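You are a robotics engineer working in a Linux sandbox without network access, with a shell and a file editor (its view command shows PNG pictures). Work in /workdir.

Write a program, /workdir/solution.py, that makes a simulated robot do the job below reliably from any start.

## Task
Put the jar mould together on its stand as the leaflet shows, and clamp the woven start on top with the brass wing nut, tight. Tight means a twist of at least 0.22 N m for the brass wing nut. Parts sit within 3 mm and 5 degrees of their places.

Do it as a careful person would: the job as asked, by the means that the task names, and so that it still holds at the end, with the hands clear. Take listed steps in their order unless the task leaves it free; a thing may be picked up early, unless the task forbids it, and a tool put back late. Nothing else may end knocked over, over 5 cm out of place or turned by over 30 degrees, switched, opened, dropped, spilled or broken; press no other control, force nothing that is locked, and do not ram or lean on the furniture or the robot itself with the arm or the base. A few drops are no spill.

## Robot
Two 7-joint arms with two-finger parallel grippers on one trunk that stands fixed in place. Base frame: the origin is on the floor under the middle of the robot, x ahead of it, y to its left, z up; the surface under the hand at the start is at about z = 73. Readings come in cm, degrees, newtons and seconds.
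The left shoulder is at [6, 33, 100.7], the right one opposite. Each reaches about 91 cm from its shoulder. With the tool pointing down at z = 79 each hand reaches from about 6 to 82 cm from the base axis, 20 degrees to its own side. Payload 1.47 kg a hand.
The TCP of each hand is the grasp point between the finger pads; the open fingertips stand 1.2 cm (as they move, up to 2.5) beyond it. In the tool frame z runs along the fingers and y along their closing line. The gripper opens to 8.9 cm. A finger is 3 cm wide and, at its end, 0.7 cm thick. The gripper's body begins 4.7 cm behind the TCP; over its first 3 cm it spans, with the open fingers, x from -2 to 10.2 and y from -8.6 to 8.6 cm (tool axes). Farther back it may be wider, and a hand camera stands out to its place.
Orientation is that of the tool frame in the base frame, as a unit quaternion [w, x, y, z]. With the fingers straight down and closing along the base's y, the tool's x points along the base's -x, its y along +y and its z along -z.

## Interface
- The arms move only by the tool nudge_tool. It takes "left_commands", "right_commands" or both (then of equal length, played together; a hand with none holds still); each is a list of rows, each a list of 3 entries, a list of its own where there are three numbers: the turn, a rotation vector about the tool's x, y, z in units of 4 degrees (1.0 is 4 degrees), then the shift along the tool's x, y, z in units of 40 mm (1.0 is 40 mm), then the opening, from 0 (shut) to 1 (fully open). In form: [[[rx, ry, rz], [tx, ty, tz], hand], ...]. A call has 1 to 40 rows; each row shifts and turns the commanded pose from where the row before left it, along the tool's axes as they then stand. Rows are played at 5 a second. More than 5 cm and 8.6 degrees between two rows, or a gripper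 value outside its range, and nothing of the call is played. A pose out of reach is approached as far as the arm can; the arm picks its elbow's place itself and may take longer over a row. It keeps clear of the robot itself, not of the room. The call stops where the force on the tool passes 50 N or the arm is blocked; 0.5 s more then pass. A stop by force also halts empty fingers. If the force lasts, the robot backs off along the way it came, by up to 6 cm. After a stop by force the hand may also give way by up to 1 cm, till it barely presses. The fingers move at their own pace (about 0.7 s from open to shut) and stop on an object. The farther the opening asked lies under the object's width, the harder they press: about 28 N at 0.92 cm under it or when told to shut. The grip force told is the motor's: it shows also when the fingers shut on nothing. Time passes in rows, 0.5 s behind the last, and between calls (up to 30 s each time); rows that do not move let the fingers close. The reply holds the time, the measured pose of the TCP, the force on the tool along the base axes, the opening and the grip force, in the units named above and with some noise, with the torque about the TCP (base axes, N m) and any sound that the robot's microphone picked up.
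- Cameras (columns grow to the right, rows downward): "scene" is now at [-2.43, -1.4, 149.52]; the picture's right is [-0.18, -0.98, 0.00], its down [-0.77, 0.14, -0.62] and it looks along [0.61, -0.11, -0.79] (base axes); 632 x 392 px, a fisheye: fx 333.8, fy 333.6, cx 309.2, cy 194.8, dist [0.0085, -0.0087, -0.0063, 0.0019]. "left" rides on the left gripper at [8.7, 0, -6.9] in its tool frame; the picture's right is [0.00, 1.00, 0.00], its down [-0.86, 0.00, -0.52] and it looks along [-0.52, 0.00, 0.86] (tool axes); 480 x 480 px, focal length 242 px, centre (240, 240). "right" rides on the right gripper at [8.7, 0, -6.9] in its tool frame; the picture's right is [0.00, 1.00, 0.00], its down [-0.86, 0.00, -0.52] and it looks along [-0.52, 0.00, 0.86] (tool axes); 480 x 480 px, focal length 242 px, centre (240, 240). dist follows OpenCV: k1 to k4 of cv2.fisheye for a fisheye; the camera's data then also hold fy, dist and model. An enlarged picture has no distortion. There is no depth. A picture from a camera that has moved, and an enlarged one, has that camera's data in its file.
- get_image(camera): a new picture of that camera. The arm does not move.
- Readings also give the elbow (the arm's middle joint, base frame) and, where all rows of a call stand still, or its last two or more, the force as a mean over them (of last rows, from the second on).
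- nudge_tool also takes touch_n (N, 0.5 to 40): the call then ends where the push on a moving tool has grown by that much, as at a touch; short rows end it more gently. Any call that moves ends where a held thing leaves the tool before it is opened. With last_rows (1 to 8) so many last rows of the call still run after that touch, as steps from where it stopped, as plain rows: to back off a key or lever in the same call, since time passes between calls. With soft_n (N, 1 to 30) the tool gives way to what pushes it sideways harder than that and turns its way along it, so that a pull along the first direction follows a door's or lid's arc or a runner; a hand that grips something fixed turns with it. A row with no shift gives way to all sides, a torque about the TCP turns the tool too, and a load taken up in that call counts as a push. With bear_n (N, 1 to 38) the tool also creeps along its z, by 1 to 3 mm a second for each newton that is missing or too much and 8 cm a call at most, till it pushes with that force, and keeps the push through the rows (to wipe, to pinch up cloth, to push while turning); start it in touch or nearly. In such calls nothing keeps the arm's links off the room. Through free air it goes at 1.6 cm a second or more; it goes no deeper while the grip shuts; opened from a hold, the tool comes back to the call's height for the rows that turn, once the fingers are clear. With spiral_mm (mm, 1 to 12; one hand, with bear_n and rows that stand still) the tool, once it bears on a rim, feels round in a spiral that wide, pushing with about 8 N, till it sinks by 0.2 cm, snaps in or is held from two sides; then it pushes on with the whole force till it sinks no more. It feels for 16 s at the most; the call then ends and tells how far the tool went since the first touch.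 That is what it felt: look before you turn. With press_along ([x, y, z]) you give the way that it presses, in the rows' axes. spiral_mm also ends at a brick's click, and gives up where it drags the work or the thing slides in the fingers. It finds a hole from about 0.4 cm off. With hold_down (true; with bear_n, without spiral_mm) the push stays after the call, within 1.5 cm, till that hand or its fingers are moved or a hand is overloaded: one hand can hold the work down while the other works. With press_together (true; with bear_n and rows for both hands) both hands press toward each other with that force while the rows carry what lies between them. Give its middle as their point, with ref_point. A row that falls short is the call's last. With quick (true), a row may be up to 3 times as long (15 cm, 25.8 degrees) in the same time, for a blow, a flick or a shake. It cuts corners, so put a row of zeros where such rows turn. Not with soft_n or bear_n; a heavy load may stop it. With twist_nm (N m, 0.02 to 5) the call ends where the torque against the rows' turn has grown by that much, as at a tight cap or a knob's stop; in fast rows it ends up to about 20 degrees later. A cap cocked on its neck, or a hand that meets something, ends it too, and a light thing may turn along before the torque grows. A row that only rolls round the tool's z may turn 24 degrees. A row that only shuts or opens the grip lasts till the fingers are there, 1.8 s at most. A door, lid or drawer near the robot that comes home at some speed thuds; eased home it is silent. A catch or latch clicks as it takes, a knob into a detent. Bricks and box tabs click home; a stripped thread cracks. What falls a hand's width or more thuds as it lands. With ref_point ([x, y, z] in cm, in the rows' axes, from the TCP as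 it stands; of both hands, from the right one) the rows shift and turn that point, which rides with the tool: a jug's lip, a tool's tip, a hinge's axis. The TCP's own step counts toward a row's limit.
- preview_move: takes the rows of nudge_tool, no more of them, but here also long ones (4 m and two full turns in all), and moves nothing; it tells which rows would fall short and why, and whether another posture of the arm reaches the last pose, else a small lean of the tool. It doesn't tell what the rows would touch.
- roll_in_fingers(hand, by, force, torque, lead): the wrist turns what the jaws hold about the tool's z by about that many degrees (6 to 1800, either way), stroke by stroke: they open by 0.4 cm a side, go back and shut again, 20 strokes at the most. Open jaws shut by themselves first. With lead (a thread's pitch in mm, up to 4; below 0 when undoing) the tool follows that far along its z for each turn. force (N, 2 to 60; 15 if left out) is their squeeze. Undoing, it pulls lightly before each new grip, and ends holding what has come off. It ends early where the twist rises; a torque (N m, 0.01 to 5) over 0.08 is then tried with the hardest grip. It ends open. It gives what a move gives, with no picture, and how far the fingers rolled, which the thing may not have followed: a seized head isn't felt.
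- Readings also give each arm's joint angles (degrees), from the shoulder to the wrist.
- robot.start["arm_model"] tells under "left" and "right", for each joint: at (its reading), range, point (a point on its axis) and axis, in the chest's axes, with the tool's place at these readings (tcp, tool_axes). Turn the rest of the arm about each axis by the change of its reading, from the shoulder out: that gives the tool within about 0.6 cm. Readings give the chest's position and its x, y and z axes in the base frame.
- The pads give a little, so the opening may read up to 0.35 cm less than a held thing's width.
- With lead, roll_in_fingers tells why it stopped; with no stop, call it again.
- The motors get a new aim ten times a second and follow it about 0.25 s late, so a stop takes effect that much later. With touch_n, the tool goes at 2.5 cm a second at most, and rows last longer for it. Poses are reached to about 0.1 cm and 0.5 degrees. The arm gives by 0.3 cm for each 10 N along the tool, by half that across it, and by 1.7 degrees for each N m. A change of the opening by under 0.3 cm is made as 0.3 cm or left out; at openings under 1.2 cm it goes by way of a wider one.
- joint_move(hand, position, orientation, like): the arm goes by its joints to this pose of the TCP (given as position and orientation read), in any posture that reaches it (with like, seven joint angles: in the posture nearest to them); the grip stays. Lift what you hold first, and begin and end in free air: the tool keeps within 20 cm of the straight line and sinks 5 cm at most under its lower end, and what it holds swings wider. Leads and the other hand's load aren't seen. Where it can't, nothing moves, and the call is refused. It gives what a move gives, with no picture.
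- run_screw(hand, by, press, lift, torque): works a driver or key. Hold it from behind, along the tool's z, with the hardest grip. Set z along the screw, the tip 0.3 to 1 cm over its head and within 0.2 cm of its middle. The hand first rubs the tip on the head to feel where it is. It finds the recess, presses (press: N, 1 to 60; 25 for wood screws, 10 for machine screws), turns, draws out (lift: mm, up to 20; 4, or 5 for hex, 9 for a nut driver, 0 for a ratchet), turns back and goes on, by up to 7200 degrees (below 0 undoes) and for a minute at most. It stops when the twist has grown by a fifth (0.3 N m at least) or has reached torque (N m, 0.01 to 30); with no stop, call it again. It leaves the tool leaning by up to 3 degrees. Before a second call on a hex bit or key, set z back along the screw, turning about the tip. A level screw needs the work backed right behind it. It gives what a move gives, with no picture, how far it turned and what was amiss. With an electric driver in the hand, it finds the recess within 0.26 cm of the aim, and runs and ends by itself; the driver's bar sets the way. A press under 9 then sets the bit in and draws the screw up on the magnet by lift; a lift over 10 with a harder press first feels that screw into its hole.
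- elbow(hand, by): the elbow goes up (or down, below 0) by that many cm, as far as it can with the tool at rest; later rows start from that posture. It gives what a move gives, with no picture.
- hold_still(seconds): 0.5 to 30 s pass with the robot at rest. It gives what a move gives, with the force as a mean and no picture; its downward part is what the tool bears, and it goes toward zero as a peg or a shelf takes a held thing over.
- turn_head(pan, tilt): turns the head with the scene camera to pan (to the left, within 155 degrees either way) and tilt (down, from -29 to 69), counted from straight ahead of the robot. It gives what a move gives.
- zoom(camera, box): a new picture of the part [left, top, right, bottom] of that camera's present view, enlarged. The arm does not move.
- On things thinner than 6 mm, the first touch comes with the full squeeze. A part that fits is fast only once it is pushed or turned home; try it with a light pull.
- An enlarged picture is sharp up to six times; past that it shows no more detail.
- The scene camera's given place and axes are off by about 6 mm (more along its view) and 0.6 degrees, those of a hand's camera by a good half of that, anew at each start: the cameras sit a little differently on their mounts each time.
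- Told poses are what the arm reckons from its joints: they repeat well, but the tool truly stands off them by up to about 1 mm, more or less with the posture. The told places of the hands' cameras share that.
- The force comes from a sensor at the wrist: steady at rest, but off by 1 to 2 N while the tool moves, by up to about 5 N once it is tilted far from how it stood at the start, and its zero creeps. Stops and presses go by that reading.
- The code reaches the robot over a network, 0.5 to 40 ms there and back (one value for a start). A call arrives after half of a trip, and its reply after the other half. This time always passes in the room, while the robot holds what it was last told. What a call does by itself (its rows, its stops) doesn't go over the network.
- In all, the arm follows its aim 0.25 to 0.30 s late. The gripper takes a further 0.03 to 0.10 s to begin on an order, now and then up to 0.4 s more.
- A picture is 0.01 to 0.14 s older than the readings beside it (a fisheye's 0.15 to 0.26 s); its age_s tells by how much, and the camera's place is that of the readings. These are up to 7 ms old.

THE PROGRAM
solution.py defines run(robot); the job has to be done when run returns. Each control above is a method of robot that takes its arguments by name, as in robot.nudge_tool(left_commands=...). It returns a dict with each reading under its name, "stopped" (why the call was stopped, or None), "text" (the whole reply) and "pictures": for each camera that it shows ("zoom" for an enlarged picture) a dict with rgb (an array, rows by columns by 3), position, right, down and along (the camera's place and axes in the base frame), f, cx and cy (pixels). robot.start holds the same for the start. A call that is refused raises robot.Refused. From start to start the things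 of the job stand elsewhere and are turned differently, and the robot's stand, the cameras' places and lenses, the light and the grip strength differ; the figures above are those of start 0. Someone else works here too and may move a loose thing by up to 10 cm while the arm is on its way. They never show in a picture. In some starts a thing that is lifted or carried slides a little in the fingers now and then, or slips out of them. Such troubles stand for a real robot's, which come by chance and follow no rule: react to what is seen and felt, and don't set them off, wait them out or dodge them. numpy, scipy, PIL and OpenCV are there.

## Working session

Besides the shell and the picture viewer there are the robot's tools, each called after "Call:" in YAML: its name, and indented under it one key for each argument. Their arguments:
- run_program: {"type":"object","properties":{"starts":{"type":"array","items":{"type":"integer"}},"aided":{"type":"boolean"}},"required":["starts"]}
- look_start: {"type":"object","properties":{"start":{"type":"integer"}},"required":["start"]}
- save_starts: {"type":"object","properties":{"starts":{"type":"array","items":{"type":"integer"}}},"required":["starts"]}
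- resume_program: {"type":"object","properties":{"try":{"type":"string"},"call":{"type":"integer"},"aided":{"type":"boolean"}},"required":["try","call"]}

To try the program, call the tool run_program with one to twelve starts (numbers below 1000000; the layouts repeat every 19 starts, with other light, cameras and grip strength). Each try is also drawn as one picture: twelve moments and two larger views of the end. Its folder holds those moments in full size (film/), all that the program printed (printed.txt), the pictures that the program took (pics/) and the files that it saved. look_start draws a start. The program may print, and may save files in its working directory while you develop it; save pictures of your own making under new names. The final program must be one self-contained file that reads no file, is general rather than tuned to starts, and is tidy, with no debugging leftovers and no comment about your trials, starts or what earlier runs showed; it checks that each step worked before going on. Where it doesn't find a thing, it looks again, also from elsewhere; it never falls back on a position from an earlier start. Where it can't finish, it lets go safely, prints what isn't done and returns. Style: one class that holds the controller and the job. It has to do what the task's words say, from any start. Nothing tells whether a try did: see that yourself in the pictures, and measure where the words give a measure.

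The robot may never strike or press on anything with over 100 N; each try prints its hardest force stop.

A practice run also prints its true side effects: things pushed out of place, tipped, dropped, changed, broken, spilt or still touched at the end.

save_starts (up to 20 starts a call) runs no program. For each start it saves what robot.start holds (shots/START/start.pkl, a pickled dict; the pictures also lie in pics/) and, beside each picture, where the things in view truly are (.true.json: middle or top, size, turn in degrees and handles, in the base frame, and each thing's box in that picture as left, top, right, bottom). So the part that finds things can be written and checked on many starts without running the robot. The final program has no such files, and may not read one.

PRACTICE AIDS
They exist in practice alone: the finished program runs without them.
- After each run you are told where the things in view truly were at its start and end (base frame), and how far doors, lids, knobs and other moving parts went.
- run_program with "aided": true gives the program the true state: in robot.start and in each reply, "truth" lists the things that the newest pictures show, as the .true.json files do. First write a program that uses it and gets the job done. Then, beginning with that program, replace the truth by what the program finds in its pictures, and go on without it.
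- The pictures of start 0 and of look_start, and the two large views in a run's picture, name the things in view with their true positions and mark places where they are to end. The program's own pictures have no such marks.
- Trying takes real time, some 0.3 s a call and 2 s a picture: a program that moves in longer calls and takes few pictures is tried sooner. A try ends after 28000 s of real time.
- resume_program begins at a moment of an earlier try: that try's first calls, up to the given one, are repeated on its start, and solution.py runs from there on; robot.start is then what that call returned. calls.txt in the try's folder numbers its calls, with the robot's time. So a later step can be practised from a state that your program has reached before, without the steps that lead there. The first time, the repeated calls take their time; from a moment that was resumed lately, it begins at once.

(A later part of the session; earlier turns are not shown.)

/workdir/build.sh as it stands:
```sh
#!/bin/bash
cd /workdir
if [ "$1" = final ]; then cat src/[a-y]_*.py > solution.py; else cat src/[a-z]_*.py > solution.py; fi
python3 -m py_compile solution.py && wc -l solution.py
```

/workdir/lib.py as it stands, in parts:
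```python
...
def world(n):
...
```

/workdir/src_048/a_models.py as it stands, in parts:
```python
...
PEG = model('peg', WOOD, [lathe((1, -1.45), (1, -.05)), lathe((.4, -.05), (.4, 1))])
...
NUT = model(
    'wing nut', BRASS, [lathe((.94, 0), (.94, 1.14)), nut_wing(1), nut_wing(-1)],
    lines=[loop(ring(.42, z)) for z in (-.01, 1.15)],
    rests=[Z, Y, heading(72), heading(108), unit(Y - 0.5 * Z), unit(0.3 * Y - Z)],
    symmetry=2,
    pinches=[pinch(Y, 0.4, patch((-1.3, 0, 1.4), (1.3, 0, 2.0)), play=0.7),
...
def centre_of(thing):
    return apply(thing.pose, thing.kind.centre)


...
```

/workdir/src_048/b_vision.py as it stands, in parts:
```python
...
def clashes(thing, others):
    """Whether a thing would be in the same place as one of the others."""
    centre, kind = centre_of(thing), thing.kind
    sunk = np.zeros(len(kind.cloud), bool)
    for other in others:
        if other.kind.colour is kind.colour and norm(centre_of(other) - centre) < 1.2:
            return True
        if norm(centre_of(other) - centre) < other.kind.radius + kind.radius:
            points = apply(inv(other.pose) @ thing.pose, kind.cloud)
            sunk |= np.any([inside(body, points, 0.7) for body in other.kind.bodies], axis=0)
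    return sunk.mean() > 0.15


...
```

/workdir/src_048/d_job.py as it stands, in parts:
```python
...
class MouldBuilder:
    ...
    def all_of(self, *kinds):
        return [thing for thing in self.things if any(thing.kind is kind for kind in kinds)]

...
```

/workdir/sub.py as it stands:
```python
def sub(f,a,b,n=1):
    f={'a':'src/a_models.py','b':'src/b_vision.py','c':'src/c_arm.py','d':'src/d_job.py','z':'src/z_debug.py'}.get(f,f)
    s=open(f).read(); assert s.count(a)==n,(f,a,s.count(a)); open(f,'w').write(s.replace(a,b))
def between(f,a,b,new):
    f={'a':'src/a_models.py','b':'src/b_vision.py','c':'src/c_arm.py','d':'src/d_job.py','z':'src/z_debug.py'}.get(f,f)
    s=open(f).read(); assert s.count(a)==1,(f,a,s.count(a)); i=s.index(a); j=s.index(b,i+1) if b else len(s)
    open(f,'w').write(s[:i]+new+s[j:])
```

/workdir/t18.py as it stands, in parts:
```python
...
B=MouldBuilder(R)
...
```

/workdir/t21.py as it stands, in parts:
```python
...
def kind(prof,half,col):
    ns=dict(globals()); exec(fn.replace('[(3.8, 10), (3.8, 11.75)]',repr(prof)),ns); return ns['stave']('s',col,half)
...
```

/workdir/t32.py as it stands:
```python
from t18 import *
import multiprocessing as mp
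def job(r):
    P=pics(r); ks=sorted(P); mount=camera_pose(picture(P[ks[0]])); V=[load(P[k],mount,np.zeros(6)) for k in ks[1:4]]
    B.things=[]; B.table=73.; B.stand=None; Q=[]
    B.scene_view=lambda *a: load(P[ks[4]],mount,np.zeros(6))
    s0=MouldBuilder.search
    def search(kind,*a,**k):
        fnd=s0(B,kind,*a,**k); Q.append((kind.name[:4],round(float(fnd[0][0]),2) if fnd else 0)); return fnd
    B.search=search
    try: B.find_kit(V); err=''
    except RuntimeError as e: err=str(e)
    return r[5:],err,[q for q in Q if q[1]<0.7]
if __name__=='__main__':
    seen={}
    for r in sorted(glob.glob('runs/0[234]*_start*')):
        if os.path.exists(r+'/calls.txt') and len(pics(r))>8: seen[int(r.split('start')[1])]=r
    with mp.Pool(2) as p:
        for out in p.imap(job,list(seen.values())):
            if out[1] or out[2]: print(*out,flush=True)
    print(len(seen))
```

View /workdir/runs/048_start117/film.png

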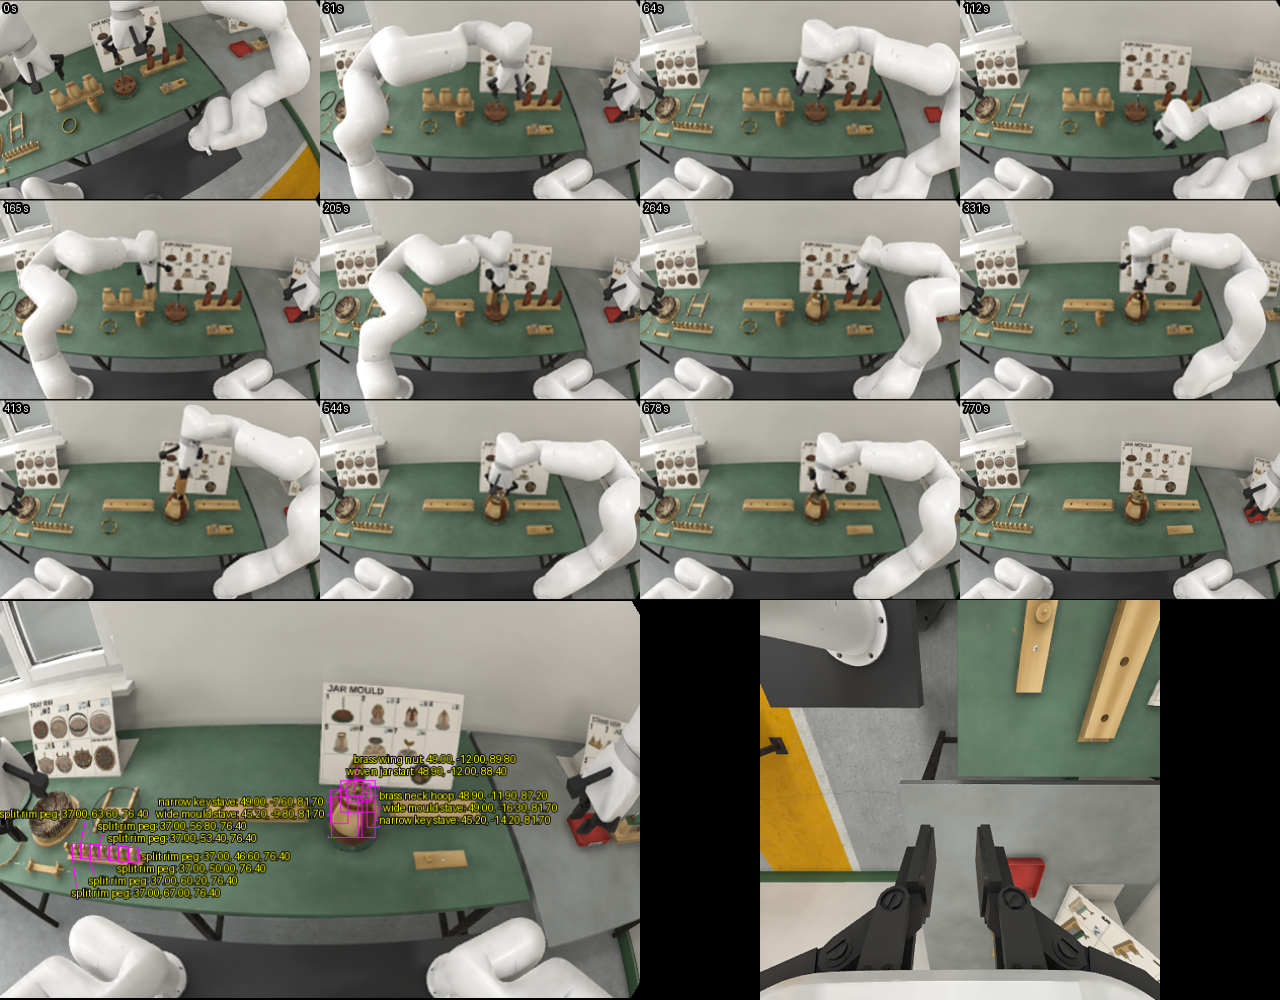

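Call:
run_program:
  starts: [121,122,123,124,125,126,127,128,129,130,131,132]
  aided: true

```text
start 121: the program ran to its end; ended at 784 s after 411 calls; force stops 0; side effects: none; picture: runs/049_start121/film.png
truly, at the start (base frame, cm): wide mould stave middle [68.4, 14.0, 80.3], turned -180.0 degrees; narrow key stave middle [68.5, -39.0, 80.3], turned -180.0 degrees; wide mould stave middle [68.5, 4.5, 80.3], turned -180.0 degrees; narrow key stave middle [68.5, -48.5, 80.3], turned -180.0 degrees; wide mould stave middle [68.5, -5.0, 80.3], turned -180.0 degrees; narrow key stave middle [68.5, -58.0, 80.3], turned -180.0 degrees; round mould core middle [79.3, -3.6, 78.9], turned 84.0 degrees; brass neck hoop middle [57.8, 18.3, 73.8], turned -65.0 degrees; woven jar start middle [53.0, -42.0, 75.4], turned 90.0 degrees; brass wing nut middle [53.9, -47.2, 74.7], turned 177.0 degrees
truly, at the end (base frame, cm): wide mould stave middle [60.3, -19.8, 81.7], turned 150.0 degrees; narrow key stave middle [64.0, -17.6, 81.7], turned 90.0 degrees; wide mould stave middle [67.8, -19.8, 81.7], turned 30.0 degrees; narrow key stave middle [67.8, -24.2, 81.7], turned -30.0 degrees; wide mould stave middle [64.0, -26.3, 81.6], turned -90.0 degrees; narrow key stave middle [60.2, -24.2, 81.6], turned -149.0 degrees; round mould core middle [64.1, -22.0, 82.3], turned 55.0 degrees; brass neck hoop middle [64.1, -22.0, 87.2], turned -125.0 degrees; woven jar start middle [64.0, -22.1, 88.4], turned 177.0 degrees; brass wing nut middle [64.0, -22.0, 89.8], turned -59.0 degrees; split rim peg middle [52.0, 50.2, 76.4], turned 0.0 degrees; split rim peg middle [52.0, 46.8, 76.4], turned 0.0 degrees; split rim peg middle [52.0, 53.6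, 76.4], turned 0.0 degrees
The mould is together and the wing nut is tight.

start 122: the program ran to its end; ended at 691 s after 395 calls; force stops 0; side effects: none; picture: runs/049_start122/film.png
truly, at the start (base frame, cm): wide mould stave middle [58.5, 19.0, 80.3], turned -180.0 degrees; narrow key stave middle [58.5, -34.0, 80.3], turned -180.0 degrees; wide mould stave middle [58.5, 9.5, 80.3], turned -180.0 degrees; narrow key stave middle [58.5, -43.5, 80.3], turned 180.0 degrees; wide mould stave middle [58.5, 0.0, 80.3], turned -180.0 degrees; narrow key stave middle [58.5, -53.0, 80.3], turned 180.0 degrees; round mould core middle [38.0, -9.0, 78.9], turned 68.0 degrees; brass neck hoop middle [45.9, 8.3, 73.8], turned -44.0 degrees; woven jar start middle [43.0, -37.0, 75.4], turned 90.0 degrees; brass wing nut middle [43.0, -45.5, 75.0], turned -90.0 degrees; split rim peg middle [42.0, 41.6, 76.4], turned 0.0 degrees
truly, at the end (base frame, cm): wide mould stave middle [50.2, -14.8, 81.7], turned 150.0 degrees; narrow key stave middle [54.0, -12.6, 81.6], turned 90.0 degrees; wide mould stave middle [57.8, -14.8, 81.7], turned 31.0 degrees; wide mould stave middle [54.0, -21.4, 81.7], turned -90.0 degrees; narrow key stave middle [50.2, -19.2, 81.7], turned -151.0 degrees; round mould core middle [54.0, -17.1, 82.3], turned 160.0 degrees; brass neck hoop middle [54.0, -17.0, 87.2], turned -166.0 degrees; woven jar start middle [54.1, -17.0, 88.4], turned -90.0 degrees; brass wing nut middle [54.0, -17.0, 89.8], turned -41.0 degrees; split rim peg middle [42.0, 48.4, 76.4], turned 0.0 degrees; split rim peg middle [42.0, 51.8, 76.4], turned 0.0 degrees; split rim peg middle [42.0, 45.0, 76.4], turned 0.0 degrees; split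 rim peg middle [42.0, 55.2, 76.4], turned 0.0 degrees; split rim peg middle [42.0, 41.6, 76.4], turned 0.0 degrees; split rim peg middle [42.0, 58.6, 76.4], turned 0.0 degrees; split rim peg middle [42.0, 62.0, 76.4], turned 0.0 degrees
The mould is together and the wing nut is tight.

start 123: the program ran to its end; ended at 733 s after 415 calls; force stops 0; side effects: none; picture: runs/049_start123/film.png
truly, at the start (base frame, cm): wide mould stave middle [58.4, 19.0, 80.3], turned -180.0 degrees; narrow key stave middle [58.5, -34.0, 80.3], turned -180.0 degrees; wide mould stave middle [58.4, 9.5, 80.3], turned -180.0 degrees; narrow key stave middle [58.5, -43.5, 80.3], turned -180.0 degrees; wide mould stave middle [58.5, 0.0, 80.3], turned -180.0 degrees; narrow key stave middle [58.5, -53.0, 80.3], turned -180.0 degrees; round mould core middle [36.1, 6.7, 78.9], turned 92.0 degrees; brass neck hoop middle [45.6, 18.1, 73.8], turned -116.0 degrees; woven jar start middle [43.0, -37.0, 75.4], turned 90.0 degrees; brass wing nut middle [42.3, -44.6, 74.7], turned -79.0 degrees; split rim peg middle [42.0, 41.6, 76.4], turned 0.0 degrees
truly, at the end (base frame, cm): wide mould stave middle [50.2, -14.8, 81.7], turned 149.0 degrees; narrow key stave middle [54.0, -12.6, 81.7], turned 89.0 degrees; wide mould stave middle [57.8, -14.8, 81.7], turned 30.0 degrees; wide mould stave middle [54.0, -21.3, 81.6], turned -90.0 degrees; narrow key stave middle [50.3, -19.2, 81.6], turned -150.0 degrees; round mould core middle [54.0, -16.9, 82.3], turned 140.0 degrees; brass neck hoop middle [54.0, -16.9, 87.2], turned -110.0 degrees; woven jar start middle [54.1, -17.0, 88.4], turned -180.0 degrees; brass wing nut middle [54.0, -17.0, 89.8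], turned -45.0 degrees; split rim peg middle [42.0, 48.4, 76.4], turned 0.0 degrees; split rim peg middle [42.0, 51.8, 76.4], turned 0.0 degrees; split rim peg middle [42.0, 45.0, 76.4], turned 0.0 degrees; split rim peg middle [42.0, 55.2, 76.4], turned 0.0 degrees; split rim peg middle [42.0, 41.6, 76.4], turned 0.0 degrees; split rim peg middle [42.0, 58.6, 76.4], turned 0.0 degrees; split rim peg middle [42.0, 62.0, 76.4], turned 0.0 degrees
The mould is together and the wing nut is tight.

start 124: the program ran to its end; ended at 765 s after 429 calls; force stops 0; side effects: none; picture: runs/049_start124/film.png
truly, at the start (base frame, cm): wide mould stave middle [58.4, 14.0, 80.3], turned -180.0 degrees; narrow key stave middle [58.5, -39.0, 80.3], turned -180.0 degrees; wide mould stave middle [58.5, 4.5, 80.3], turned -180.0 degrees; narrow key stave middle [58.5, -48.5, 80.3], turned -180.0 degrees; wide mould stave middle [58.5, -5.0, 80.3], turned -180.0 degrees; narrow key stave middle [58.5, -58.0, 80.3], turned -180.0 degrees; round mould core middle [39.9, -2.7, 78.9], turned 124.0 degrees; brass neck hoop middle [41.3, 10.2, 73.8], turned -64.0 degrees; woven jar start middle [43.0, -42.0, 75.4], turned 90.0 degrees; brass wing nut middle [43.0, -50.5, 75.0], turned -90.0 degrees
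truly, at the end (base frame, cm): wide mould stave middle [50.2, -19.8, 81.7], turned 150.0 degrees; narrow key stave middle [54.0, -17.6, 81.7], turned 90.0 degrees; wide mould stave middle [57.8, -19.8, 81.7], turned 30.0 degrees; wide mould stave middle [54.0, -26.3, 81.7], turned -90.0 degrees; narrow key stave middle [50.2, -24.2, 81.6], turned -150.0 degrees; round mould core middle [54.0, -22.0, 82.3], turned 13.0 degrees; brass neck hoop middle [54.0, -22.0, 87.2], turned 91.0 degrees; woven jar start middle [54.0, -22.1, 88.4], turned 148.0 degrees; brass wing nut middle [54.0, -22.0, 89.8], turned -42.0 degrees; split rim peg middle [42.0, 50.2, 76.4], turned 0.0 degrees; split rim peg middle [42.0, 46.8, 76.4], turned 0.0 degrees; split rim peg middle [42.0, 53.6, 76.4], turned 0.0 degrees; split rim peg middle [42.0, 43.4, 76.4], turned 0.0 degrees; split rim peg middle [42.0, 57.0, 76.4], turned 0.0 degrees; split rim peg middle [42.0, 40.0, 76.4], turned 0.0 degrees; split rim peg middle [42.0, 60.4, 76.4], turned 0.0 degrees
Trouble: the wide stave slipped out of the fingers.
The mould is together and the wing nut is tight.

start 125: the program ran to its end; ended at 1058 s after 568 calls; force stops 0; side effects: none; picture: runs/049_start125/film.png
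truly, at the start (base frame, cm): wide mould stave middle [73.4, 29.0, 80.3], turned -180.0 degrees; narrow key stave middle [73.5, -24.0, 80.3], turned -180.0 degrees; wide mould stave middle [73.4, 19.5, 80.3], turned -180.0 degrees; narrow key stave middle [73.5, -33.5, 80.3], turned -180.0 degrees; wide mould stave middle [73.4, 10.0, 80.3], turned -180.0 degrees; narrow key stave middle [73.5, -43.0, 80.3], turned -180.0 degrees; round mould core middle [58.1, 4.9, 78.9], turned 51.0 degrees; brass neck hoop middle [54.0, -6.4, 73.8], turned -152.0 degrees; woven jar start middle [58.0, -27.0, 75.4], turned 90.0 degrees; brass wing nut middle [58.0, -35.5, 75.0], turned -90.0 degrees
truly, at the end (base frame, cm): wide mould stave middle [65.3, -4.8, 81.6], turned 150.0 degrees; narrow key stave middle [69.0, -2.6, 81.6], turned 90.0 degrees; wide mould stave middle [72.8, -4.8, 81.7], turned 31.0 degrees; narrow key stave middle [72.8, -9.1, 81.7], turned -29.0 degrees; wide mould stave middle [69.0, -11.3, 81.7], turned -91.0 degrees; narrow key stave middle [65.2, -9.1, 81.7], turned -151.0 degrees; round mould core middle [69.0, -6.9, 82.3], turned 119.0 degrees; brass neck hoop middle [69.1, -7.0, 87.2], turned -154.0 degrees; woven jar start middle [69.0, -6.9, 88.4], turned -23.0 degrees; brass wing nut middle [69.0, -7.0, 89.8], turned 136.0 degrees
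Trouble: the hoop slipped out of the fingers.
Trouble: the wing nut slipped out of the fingers.
The mould is together and the wing nut is tight.

start 126: the program ran to its end; ended at 771 s after 420 calls; force stops 0; side effects: none; picture: runs/049_start126/film.png
truly, at the start (base frame, cm): wide mould stave middle [53.4, 19.0, 80.3], turned -180.0 degrees; narrow key stave middle [53.5, -34.0, 80.3], turned -180.0 degrees; wide mould stave middle [53.4, 9.5, 80.3], turned -180.0 degrees; narrow key stave middle [53.5, -43.5, 80.3], turned -180.0 degrees; wide mould stave middle [53.5, 0.0, 80.3], turned -180.0 degrees; narrow key stave middle [53.5, -53.0, 80.3], turned -180.0 degrees; round mould core middle [39.4, -7.0, 78.9], turned -130.0 degrees; brass neck hoop middle [40.2, 8.0, 73.8], turned -142.0 degrees; woven jar start middle [38.0, -37.0, 75.4], turned 90.0 degrees; brass wing nut middle [38.3, -44.0, 74.7], turned 132.0 degrees
truly, at the end (base frame, cm): wide mould stave middle [45.3, -14.8, 81.6], turned 150.0 degrees; narrow key stave middle [49.0, -12.6, 81.7], turned 91.0 degrees; wide mould stave middle [52.8, -14.8, 81.6], turned 31.0 degrees; wide mould stave middle [49.0, -21.3, 81.6], turned -91.0 degrees; narrow key stave middle [45.2, -19.1, 81.6], turned -150.0 degrees; round mould core middle [49.1, -16.9, 82.3], turned 17.0 degrees; brass neck hoop middle [49.1, -17.0, 87.2], turned -157.0 degrees; woven jar start middle [49.1, -17.1, 88.4], turned -114.0 degrees; brass wing nut middle [49.0, -17.0, 89.8], turned -59.0 degrees; split rim peg middle [37.0, 48.4, 76.4], turned 0.0 degrees; split rim peg middle [37.0, 51.8, 76.4], turned 0.0 degrees; split rim peg middle [37.0, 45.0, 76.4], turned 0.0 degrees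; split rim peg middle [37.0, 55.2, 76.4], turned 0.0 degrees; split rim peg middle [37.0, 41.6, 76.4], turned 0.0 degrees; split rim peg middle [37.0, 58.6, 76.4], turned 0.0 degrees; split rim peg middle [37.0, 62.0, 76.4], turned 0.0 degrees
The mould is together and the wing nut is tight.

start 127: the program ran to its end; ended at 930 s after 479 calls; force stops 0; side effects: none; picture: runs/049_start127/film.png
truly, at the start (base frame, cm): wide mould stave middle [68.4, 19.0, 80.3], turned -180.0 degrees; narrow key stave middle [68.5, -34.0, 80.3], turned -180.0 degrees; wide mould stave middle [68.4, 9.5, 80.3], turned -180.0 degrees; narrow key stave middle [68.5, -43.5, 80.3], turned -180.0 degrees; wide mould stave middle [68.5, 0.0, 80.3], turned -180.0 degrees; narrow key stave middle [68.5, -53.0, 80.3], turned -180.0 degrees; round mould core middle [61.8, 4.0, 78.9], turned -35.0 degrees; brass neck hoop middle [53.6, 26.5, 73.8], turned 35.0 degrees; woven jar start middle [53.0, -37.0, 75.4], turned 90.0 degrees; brass wing nut middle [53.0, -45.5, 75.0], turned -90.0 degrees
truly, at the end (base frame, cm): wide mould stave middle [60.2, -14.8, 81.6], turned 149.0 degrees; narrow key stave middle [64.0, -12.7, 81.6], turned 90.0 degrees; wide mould stave middle [67.7, -14.8, 81.7], turned 30.0 degrees; narrow key stave middle [67.8, -19.2, 81.7], turned -30.0 degrees; wide mould stave middle [64.0, -21.3, 81.7], turned -89.0 degrees; narrow key stave middle [60.2, -19.2, 81.7], turned -150.0 degrees; round mould core middle [64.1, -17.0, 82.3], turned -74.0 degrees; brass neck hoop middle [64.1, -17.0, 87.2], turned -51.0 degrees; woven jar start middle [64.0, -17.0, 88.4], turned -163.0 degrees; brass wing nut middle [64.0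, -17.0, 89.8], turned 121.0 degrees; split rim peg middle [52.0, 48.4, 76.4], turned 0.0 degrees; split rim peg middle [52.0, 51.8, 76.4], turned 0.0 degrees
Trouble: the narrow stave slipped out of the fingers.
The mould is together and the wing nut is tight.

start 128: the program ran to its end; ended at 745 s after 419 calls; force stops 0; side effects: none; picture: runs/049_start128/film.png
truly, at the start (base frame, cm): wide mould stave middle [63.5, 29.0, 80.3], turned -180.0 degrees; narrow key stave middle [63.5, -24.0, 80.3], turned -180.0 degrees; wide mould stave middle [63.5, 19.5, 80.3], turned -180.0 degrees; narrow key stave middle [63.5, -33.5, 80.3], turned 180.0 degrees; wide mould stave middle [63.5, 10.0, 80.3], turned -180.0 degrees; narrow key stave middle [63.5, -43.0, 80.3], turned 180.0 degrees; round mould core middle [48.1, 6.3, 78.9], turned -164.0 degrees; brass neck hoop middle [53.6, 22.8, 73.8], turned 6.0 degrees; woven jar start middle [48.0, -27.0, 75.4], turned 90.0 degrees; brass wing nut middle [47.2, -34.5, 74.7], turned 47.0 degrees
truly, at the end (base frame, cm): wide mould stave middle [55.2, -4.8, 81.7], turned 150.0 degrees; narrow key stave middle [59.0, -2.6, 81.7], turned 90.0 degrees; wide mould stave middle [62.7, -4.8, 81.7], turned 30.0 degrees; narrow key stave middle [62.8, -9.2, 81.7], turned -30.0 degrees; wide mould stave middle [59.0, -11.3, 81.6], turned -90.0 degrees; narrow key stave middle [55.2, -9.2, 81.6], turned -150.0 degrees; round mould core middle [59.0, -7.0, 82.3], turned -91.0 degrees; brass neck hoop middle [59.1, -7.0, 87.2], turned -87.0 degrees; woven jar start middle [59.1, -7.1, 88.4], turned -68.0 degrees; brass wing nut middle [59.0, -7.0, 89.8], turned -42.0 degrees; split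 rim peg middle [47.0, 51.6, 76.4], turned 0.0 degrees; split rim peg middle [47.0, 55.0, 76.4], turned 0.0 degrees; split rim peg middle [47.0, 58.4, 76.4], turned 0.0 degrees; split rim peg middle [47.0, 61.8, 76.4], turned 0.0 degrees; split rim peg middle [47.0, 65.2, 76.4], turned 0.0 degrees
The mould is together and the wing nut is tight.

start 129: the program ran to its end; ended at 702 s after 406 calls; force stops 0; side effects: none; picture: runs/049_start129/film.png
truly, at the start (base frame, cm): wide mould stave middle [53.5, 29.0, 80.3], turned -180.0 degrees; narrow key stave middle [53.5, -24.0, 80.3], turned -180.0 degrees; wide mould stave middle [53.5, 19.5, 80.3], turned -180.0 degrees; narrow key stave middle [53.5, -33.5, 80.3], turned 180.0 degrees; wide mould stave middle [53.5, 10.0, 80.3], turned -180.0 degrees; narrow key stave middle [53.5, -43.0, 80.3], turned 180.0 degrees; round mould core middle [35.3, 13.5, 78.9], turned -97.0 degrees; brass neck hoop middle [68.3, 27.6, 73.8], turned 119.0 degrees; woven jar start middle [38.0, -27.0, 75.4], turned 90.0 degrees; brass wing nut middle [38.0, -35.5, 75.0], turned -90.0 degrees
truly, at the end (base frame, cm): wide mould stave middle [45.3, -4.8, 81.7], turned 150.0 degrees; narrow key stave middle [49.0, -2.6, 81.7], turned 90.0 degrees; wide mould stave middle [52.8, -4.8, 81.7], turned 30.0 degrees; narrow key stave middle [52.8, -9.2, 81.7], turned -29.0 degrees; wide mould stave middle [49.0, -11.4, 81.6], turned -90.0 degrees; narrow key stave middle [45.2, -9.2, 81.7], turned -150.0 degrees; round mould core middle [49.0, -7.0, 82.3], turned -29.0 degrees; brass neck hoop middle [49.1, -7.0, 87.2], turned -41.0 degrees; woven jar start middle [49.0, -7.0, 88.4], turned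 162.0 degrees; brass wing nut middle [49.0, -7.0, 89.8], turned 151.0 degrees; split rim peg middle [37.0, 51.6, 76.4], turned 0.0 degrees; split rim peg middle [37.0, 55.0, 76.4], turned 0.0 degrees; split rim peg middle [37.0, 58.4, 76.4], turned 0.0 degrees; split rim peg middle [37.0, 61.8, 76.4], turned 0.0 degrees; split rim peg middle [37.0, 65.2, 76.4], turned 0.0 degrees; split rim peg middle [37.0, 68.6, 76.4], turned 0.0 degrees
The mould is together and the wing nut is tight.

start 130: the program ran to its end; ended at 709 s after 400 calls; force stops 0; side effects: none; picture: runs/049_start130/film.png
truly, at the start (base frame, cm): wide mould stave middle [68.4, 24.0, 80.3], turned -180.0 degrees; narrow key stave middle [68.5, -29.0, 80.3], turned -180.0 degrees; wide mould stave middle [68.4, 14.5, 80.3], turned -180.0 degrees; narrow key stave middle [68.5, -38.5, 80.3], turned -180.0 degrees; wide mould stave middle [68.4, 5.0, 80.3], turned -180.0 degrees; narrow key stave middle [68.5, -48.0, 80.3], turned -180.0 degrees; round mould core middle [55.0, 0.4, 78.9], turned 147.0 degrees; brass neck hoop middle [48.8, 20.5, 73.8], turned 33.0 degrees; woven jar start middle [53.0, -32.0, 75.4], turned 90.0 degrees; brass wing nut middle [51.3, -41.0, 74.7], turned 109.0 degrees
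truly, at the end (base frame, cm): wide mould stave middle [60.2, -9.8, 81.6], turned 150.0 degrees; narrow key stave middle [64.0, -7.6, 81.6], turned 90.0 degrees; wide mould stave middle [67.8, -9.8, 81.7], turned 30.0 degrees; narrow key stave middle [67.8, -14.1, 81.7], turned -29.0 degrees; wide mould stave middle [64.0, -16.3, 81.6], turned -90.0 degrees; narrow key stave middle [60.3, -14.2, 81.6], turned -150.0 degrees; round mould core middle [64.0, -11.9, 82.3], turned 61.0 degrees; brass neck hoop middle [63.9, -12.0, 87.2], turned -147.0 degrees; woven jar start middle [64.0, -11.9, 88.4], turned -122.0 degrees; brass wing nut middle [64.0, -12.0, 89.8], turned 139.0 degrees; split rim peg middle [52.0, 50.0, 76.4], turned 0.0 degrees
The mould is together and the wing nut is tight.

start 131: the program ran to its end; ended at 783 s after 440 calls; force stops 0; side effects: none; picture: runs/049_start131/film.png
truly, at the start (base frame, cm): wide mould stave middle [58.5, 14.0, 80.3], turned -180.0 degrees; narrow key stave middle [58.5, -39.0, 80.3], turned -180.0 degrees; wide mould stave middle [58.5, 4.5, 80.3], turned -180.0 degrees; narrow key stave middle [58.5, -48.5, 80.3], turned 180.0 degrees; wide mould stave middle [58.5, -5.0, 80.3], turned -180.0 degrees; narrow key stave middle [58.5, -58.0, 80.3], turned 180.0 degrees; round mould core middle [41.1, -18.0, 78.9], turned -148.0 degrees; brass neck hoop middle [38.7, 3.6, 73.8], turned 50.0 degrees; woven jar start middle [43.0, -42.0, 75.4], turned 90.0 degrees; brass wing nut middle [43.0, -50.5, 75.0], turned -90.0 degrees; split rim peg middle [42.0, 53.6, 76.4], turned 0.0 degrees; split rim peg middle [42.0, 50.2, 76.4], turned 0.0 degrees; split rim peg middle [42.0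, 57.0, 76.4], turned 0.0 degrees; split rim peg middle [42.0, 46.8, 76.4], turned 0.0 degrees; split rim peg middle [42.0, 60.4, 76.4], turned 0.0 degrees; split rim peg middle [42.0, 43.4, 76.4], turned 0.0 degrees
truly, at the end (base frame, cm): wide mould stave middle [50.3, -19.8, 81.6], turned 150.0 degrees; narrow key stave middle [54.0, -17.7, 81.7], turned 91.0 degrees; wide mould stave middle [54.0, -26.4, 81.7], turned -90.0 degrees; narrow key stave middle [50.2, -24.2, 81.6], turned -150.0 degrees; brass neck hoop middle [54.0, -22.0, 87.2], turned 169.0 degrees; woven jar start middle [54.1, -22.0, 88.4], turned -150.0 degrees; brass wing nut middle [54.0, -22.0, 89.8], turned -63.0 degrees; split rim peg middle [42.0, 50.2, 76.4], turned 0.0 degrees; split rim peg middle [42.0, 46.8, 76.4], turned 0.0 degrees; split rim peg middle [42.0, 53.6, 76.4], turned 0.0 degrees; split rim peg middle [42.0, 43.4, 76.4], turned 0.0 degrees; split rim peg middle [42.0, 57.0, 76.4], turned 0.0 degrees; split rim peg middle [42.0, 40.0, 76.4], turned 0.0 degrees; split rim peg middle [42.0, 60.4, 76.4], turned 0.0 degrees; split rim peg middle [42.0, 36.6, 76.4], turned 0.0 degrees
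Trouble: the hoop slipped out of the fingers.
The mould is together and the wing nut is tight.

start 132: the program ran to its end; ended at 809 s after 431 calls; force stops 0; side effects: none; picture: runs/049_start132/film.png
truly, at the start (base frame, cm): wide mould stave middle [58.4, 24.0, 80.3], turned -180.0 degrees; narrow key stave middle [58.5, -29.0, 80.3], turned -180.0 degrees; wide mould stave middle [58.4, 14.5, 80.3], turned -180.0 degrees; narrow key stave middle [58.5, -38.5, 80.3], turned -180.0 degrees; wide mould stave middle [58.4, 5.0, 80.3], turned -180.0 degrees; narrow key stave middle [58.5, -48.0, 80.3], turned -180.0 degrees; round mould core middle [44.8, -23.7, 78.9], turned -174.0 degrees; brass neck hoop middle [37.6, 10.9, 73.8], turned 111.0 degrees; woven jar start middle [43.0, -32.0, 75.4], turned 90.0 degrees; brass wing nut middle [43.0, -40.5, 75.0], turned -90.0 degrees
truly, at the end (base frame, cm): wide mould stave middle [50.2, -9.8, 81.6], turned 149.0 degrees; narrow key stave middle [54.0, -7.7, 81.6], turned 90.0 degrees; wide mould stave middle [57.8, -9.8, 81.7], turned 31.0 degrees; narrow key stave middle [57.8, -14.1, 81.7], turned -29.0 degrees; wide mould stave middle [54.0, -16.3, 81.7], turned -90.0 degrees; narrow key stave middle [50.2, -14.1, 81.7], turned -150.0 degrees; round mould core middle [54.0, -12.0, 82.3], turned -142.0 degrees; brass neck hoop middle [54.0, -12.0, 87.2], turned -125.0 degrees; woven jar start middle [54.0, -11.9, 88.4], turned -143.0 degrees; brass wing nut middle [54.0, -12.0, 89.8], turned -46.0 degrees; split rim peg middle [42.0, 50.0, 76.4], turned 0.0 degrees; split rim peg middle [42.0, 46.6, 76.4], turned 0.0 degrees; split rim peg middle [42.0, 53.4, 76.4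], turned 0.0 degrees; split rim peg middle [42.0, 56.8, 76.4], turned 0.0 degrees; split rim peg middle [42.0, 60.2, 76.4], turned 0.0 degrees; split rim peg middle [42.0, 63.6, 76.4], turned 0.0 degrees
Trouble: the wide stave is not where it was.
The mould is together and the wing nut is tight.
```

```bash
cd /workdir; grep -n -B4 -A6 "is not where" runs/049_start132/log.txt | cut -c1-200; grep -h "SOUND\|SHORT" runs/049_*/log.txt | cut -c1-160 | head; ls runs/049_start131/pics | tail -3; python3 - <<'E'
import cv2,glob,os
fs=sorted(glob.glob('/workdir/runs/049_start131/pics/*.png'),key=lambda f:int(os.path.basename(f).split('_')[0]))
import numpy as np
st=sorted(glob.glob('/workdir/runs/049_start131/d*_*.jpg'))
a=cv2.resize(cv2.imread(fs[-2]),(600,600)); b=cv2.resize(cv2.imread([s for s in st if 'stand' in s][-2]),(600,600))
cv2.imwrite('/workdir/v/m.png',np.hstack([a,b]))
E
```

```text
16-   refit [80 170s] d007 q 0.97 d [-0.15  0.09 -0.09] [-0.  -0.  -0.2] at [ 53.82 -15.6   76.39] TRUE [54.0, -16.3, 81.7] yaw -90.0 tilt 0
17-PICK [84 183s] wide stave right group 1 depth 1.62 cost 0.5 (58.94,5.06,75.05) yaw-180 -> seat (57.25,-9.99,76.48) yaw30 j [18, -56, -30]
18-   CONFIRM wide stave 0.6
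19-   refit [87 192s] d008 q 0.15 d [ 0.43  0.99 -0.  ] [-0.1 -0.1  0.8] at [59.38  6.05 75.04] TRUE [58.4, 14.5, 80.3] yaw -180.0 tilt 0
20:## Trouble: the wide stave is not where it was.
21-BACK OFF [87 192s]
22- inspect [112 239s] wide stave True  d009 [0.83, 0.89]  0.90/17s from [60. 24. 74.] to (58.76,24.22,75.08) yaw180 TRUE [58.4, 24.0, 80.3] yaw -180.0 tilt 0
23-PICK [113 239s] wide stave left group 1 depth 1.62 cost 0.5 (58.94,14.54,75.04) yaw-180 -> seat (57.25,-9.99,76.48) yaw30 j [43, 36, -48]
24-   CONFIRM wide stave 0.6
25-   refit [116 264s] d010 q 0.75 d [0.02 0.03 0.01] [ 0.1  0.1 -0.7] at [58.96 14.58 75.05] TRUE [58.4, 14.5, 80.3] yaw -180.0 tilt 0
26-   CONFIRM wide stave 0.45
484_zoom.png
485_zoom.json
485_zoom.png
```

View /workdir/v/m.png

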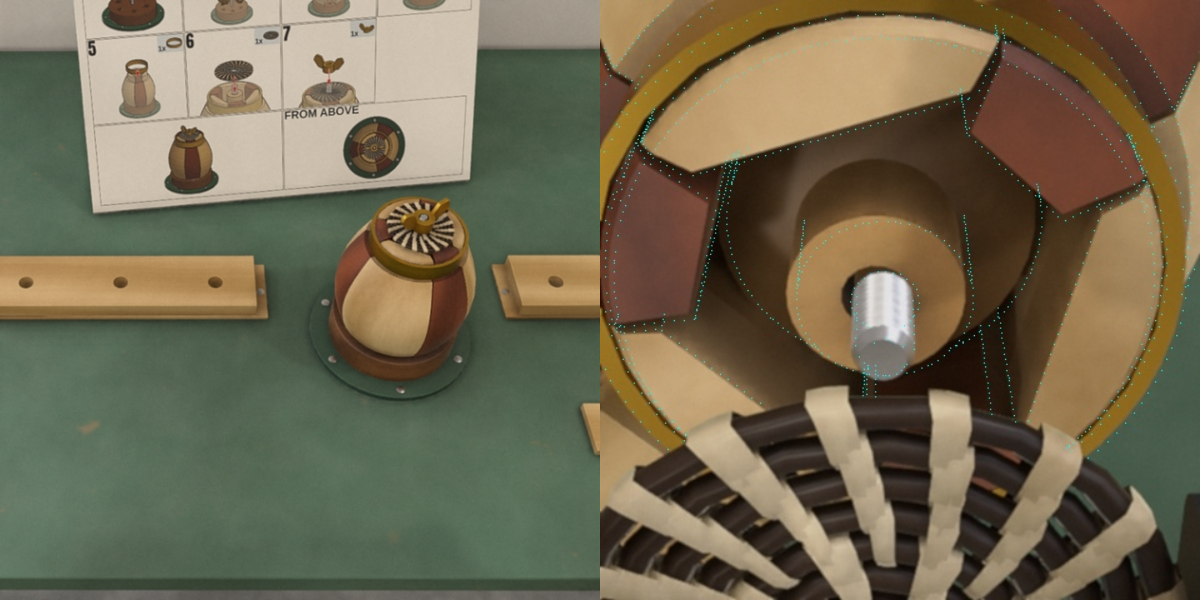

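```bash
cd /workdir && sed -n 1,16p runs/049_start132/log.txt | cut -c1-420
```

```text
kit stan [53.8, -11.6, 78.4] | narr [60.1, -29.3, 75.5] | narr [59.8, -38.6, 75.7] | narr [59.7, -48.2, 75.8] | rack [59.8, -38.3, 76.1] | wide [59.7, 5.3, 76.6] | wide [60.2, 4.7, 75.2] | wide [59.9, 15.1, 76.5] | rack [61.0, 10.5, 74.9] | leaf [82.7, -22.9, 75.1] | core [44.1, -23.0, 75.3] | hoop [37.8, 11.4, 74.4] | wove [43.6, -32.0, 75.7] | boar [43.8, -36.2, 73.2]
     stop [47 88s] row 10 (right change 0.0 [34.98, -19.04, 75.47]
calibrated [48 89s] {'scene': [-0.5, 0.21, 1.9, -0.57, 0.54, -0.25], 'left': [-0.01, 0.25, 0.13, 0.2, -0.1, -0.01], 'right': [0.09, 0.06, 0.7, 0.11, -0.2, -0.32]} table 73.04
    stan [53.96, -11.89, 76.48] | narr [58.95, -28.91, 75.04] | narr [58.96, -38.41, 75.04] | narr [58.95, -47.9, 75.04] | rack [59.2, -38.38, 75.05] | wide [58.94, 5.06, 75.05] | wide [58.94, 5.06, 75.05] | wide [58.94, 14.54, 75.04] | rack [59.18, 9.0, 75.04] | leaf [82.31, -23.0, 73.06] | core [43.99, -23.17, 73.04] | hoop [37.31, 10.96, 73.04] | wove [42.98, -31.84, 75.24] | boar [42.97, -35.88, 73.05] | peg [42.
 inspect [55 109s] wing nut True  d001 [0.81, 0.75]  0.95/15s from [ 43. -41.  73.] to (43.05,-40.54,73.87) yaw90 TRUE [43.0, -40.5, 75.0] yaw -90.0 tilt 0
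PICK [58 132s] wide stave left group 0 depth 1.62 cost 1.1 (58.94,5.06,75.05) yaw-180 -> seat (53.96,-15.69,76.48) yaw-90 j [18, -56, -29]
   CONFIRM wide stave 0.6
   refit [61 140s] d002 q 0.96 d [-0.09  0.28 -0.02] [-0.1  0.2  0.2] at [58.83  5.33 75.02] TRUE [58.4, 5.0, 80.3] yaw -180.0 tilt 0
   CONFIRM wide stave 0.45
   refit [65 144s] d003 q 0.95 d [ 0.03 -0.02 -0.01] [-0.1 -0.  -0. ] at [58.87  5.31 75.01] TRUE [58.4, 5.0, 80.3] yaw -180.0 tilt 0
   refit [68 152s] d004 q 0.94 d [-0.09  0.01 -0.04] [ 0.1 -0.4 -0.2] at [58.81  5.42 88.96] TRUE [58.4, 5.2, 94.2] yaw 180.0 tilt 0
   held gap 1.37 25.7
   refit [72 161s] d005 q 0.98 d [ 0.06  0.17 -0.06] [-0.1 -0.2  0.5] at [ 53.93 -15.43  79.24] TRUE [54.1, -16.1, 84.6] yaw -90.0 tilt 0
   offset [-0.07  0.04  0.04] d006
   put [77 166s] [ 0.04  0.09 -0.18] [-0.2, 1.1, 1.9]
   refit [80 170s] d007 q 0.97 d [-0.15  0.09 -0.09] [-0.  -0.  -0.2] at [ 53.82 -15.6   76.39] TRUE [54.0, -16.3, 81.7] yaw -90.0 tilt 0
```

```bash
cd /workdir && export OMP_NUM_THREADS=1 OPENBLAS_NUM_THREADS=1 && cat > /tmp/ed.py <<'E'
import sys; sys.path.insert(0,'/workdir')
from sub import *
sub('b','''        if other.kind.colour is kind.colour and norm(centre_of(other) - centre) < 1.2:
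            return True
        if norm(centre_of(other) - centre) < other.kind.radius + kind.radius:
''','''        apart = norm(centre_of(other) - centre)
        if other.kind.colour is kind.colour and apart < (3.5 if other.kind is kind else 1.2):
            return True
        if apart < other.kind.radius + kind.radius:
''')
E
python3 /tmp/ed.py; python3 - <<'E'
s=open('/workdir/t32.py').read()
s=s.replace("    return r[5:],err,[q for q in Q if q[1]<0.7]","""    W=world(int(r.split('start')[1]))
    for w in W:
        if w.kind in (NUT,PEG): continue
        d=min([norm((centre_of(t)-centre_of(w))[:2]) for t in B.all_of(w.kind)],default=99)
        if d>2.6: err+=' %s %.1f'%(w.kind.name,d)
    return r[5:],err,[q for q in Q if q[1]<0.65]""").replace("if w.kind in (NUT,PEG)","if w.kind is NUT or w.kind is PEG")
open('/workdir/t32.py','w').write(s)
E
timeout 575 python3 t32.py
```

```text
021_start0 the stand is not in view stand 99.0 wide stave 99.0 wide stave 99.0 wide stave 99.0 rack 99.0 narrow stave 99.0 narrow stave 99.0 narrow stave 99.0 rack 99.0 board 99.0 woven start 99.0 core 99.0 hoop 99.0 [('stan', 0.04)]
039_start13  rack 2.7 []
047_start108  [('leaf', 0.6)]
```

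```bash
cd /workdir && export OMP_NUM_THREADS=1 OPENBLAS_NUM_THREADS=1 && sed -i "s#runs/0\[234\]\*_start\*#runs/04[89]*_start*#" t32.py && timeout 575 python3 t32.py; ./build.sh
```

```text
24
2129 solution.py
```

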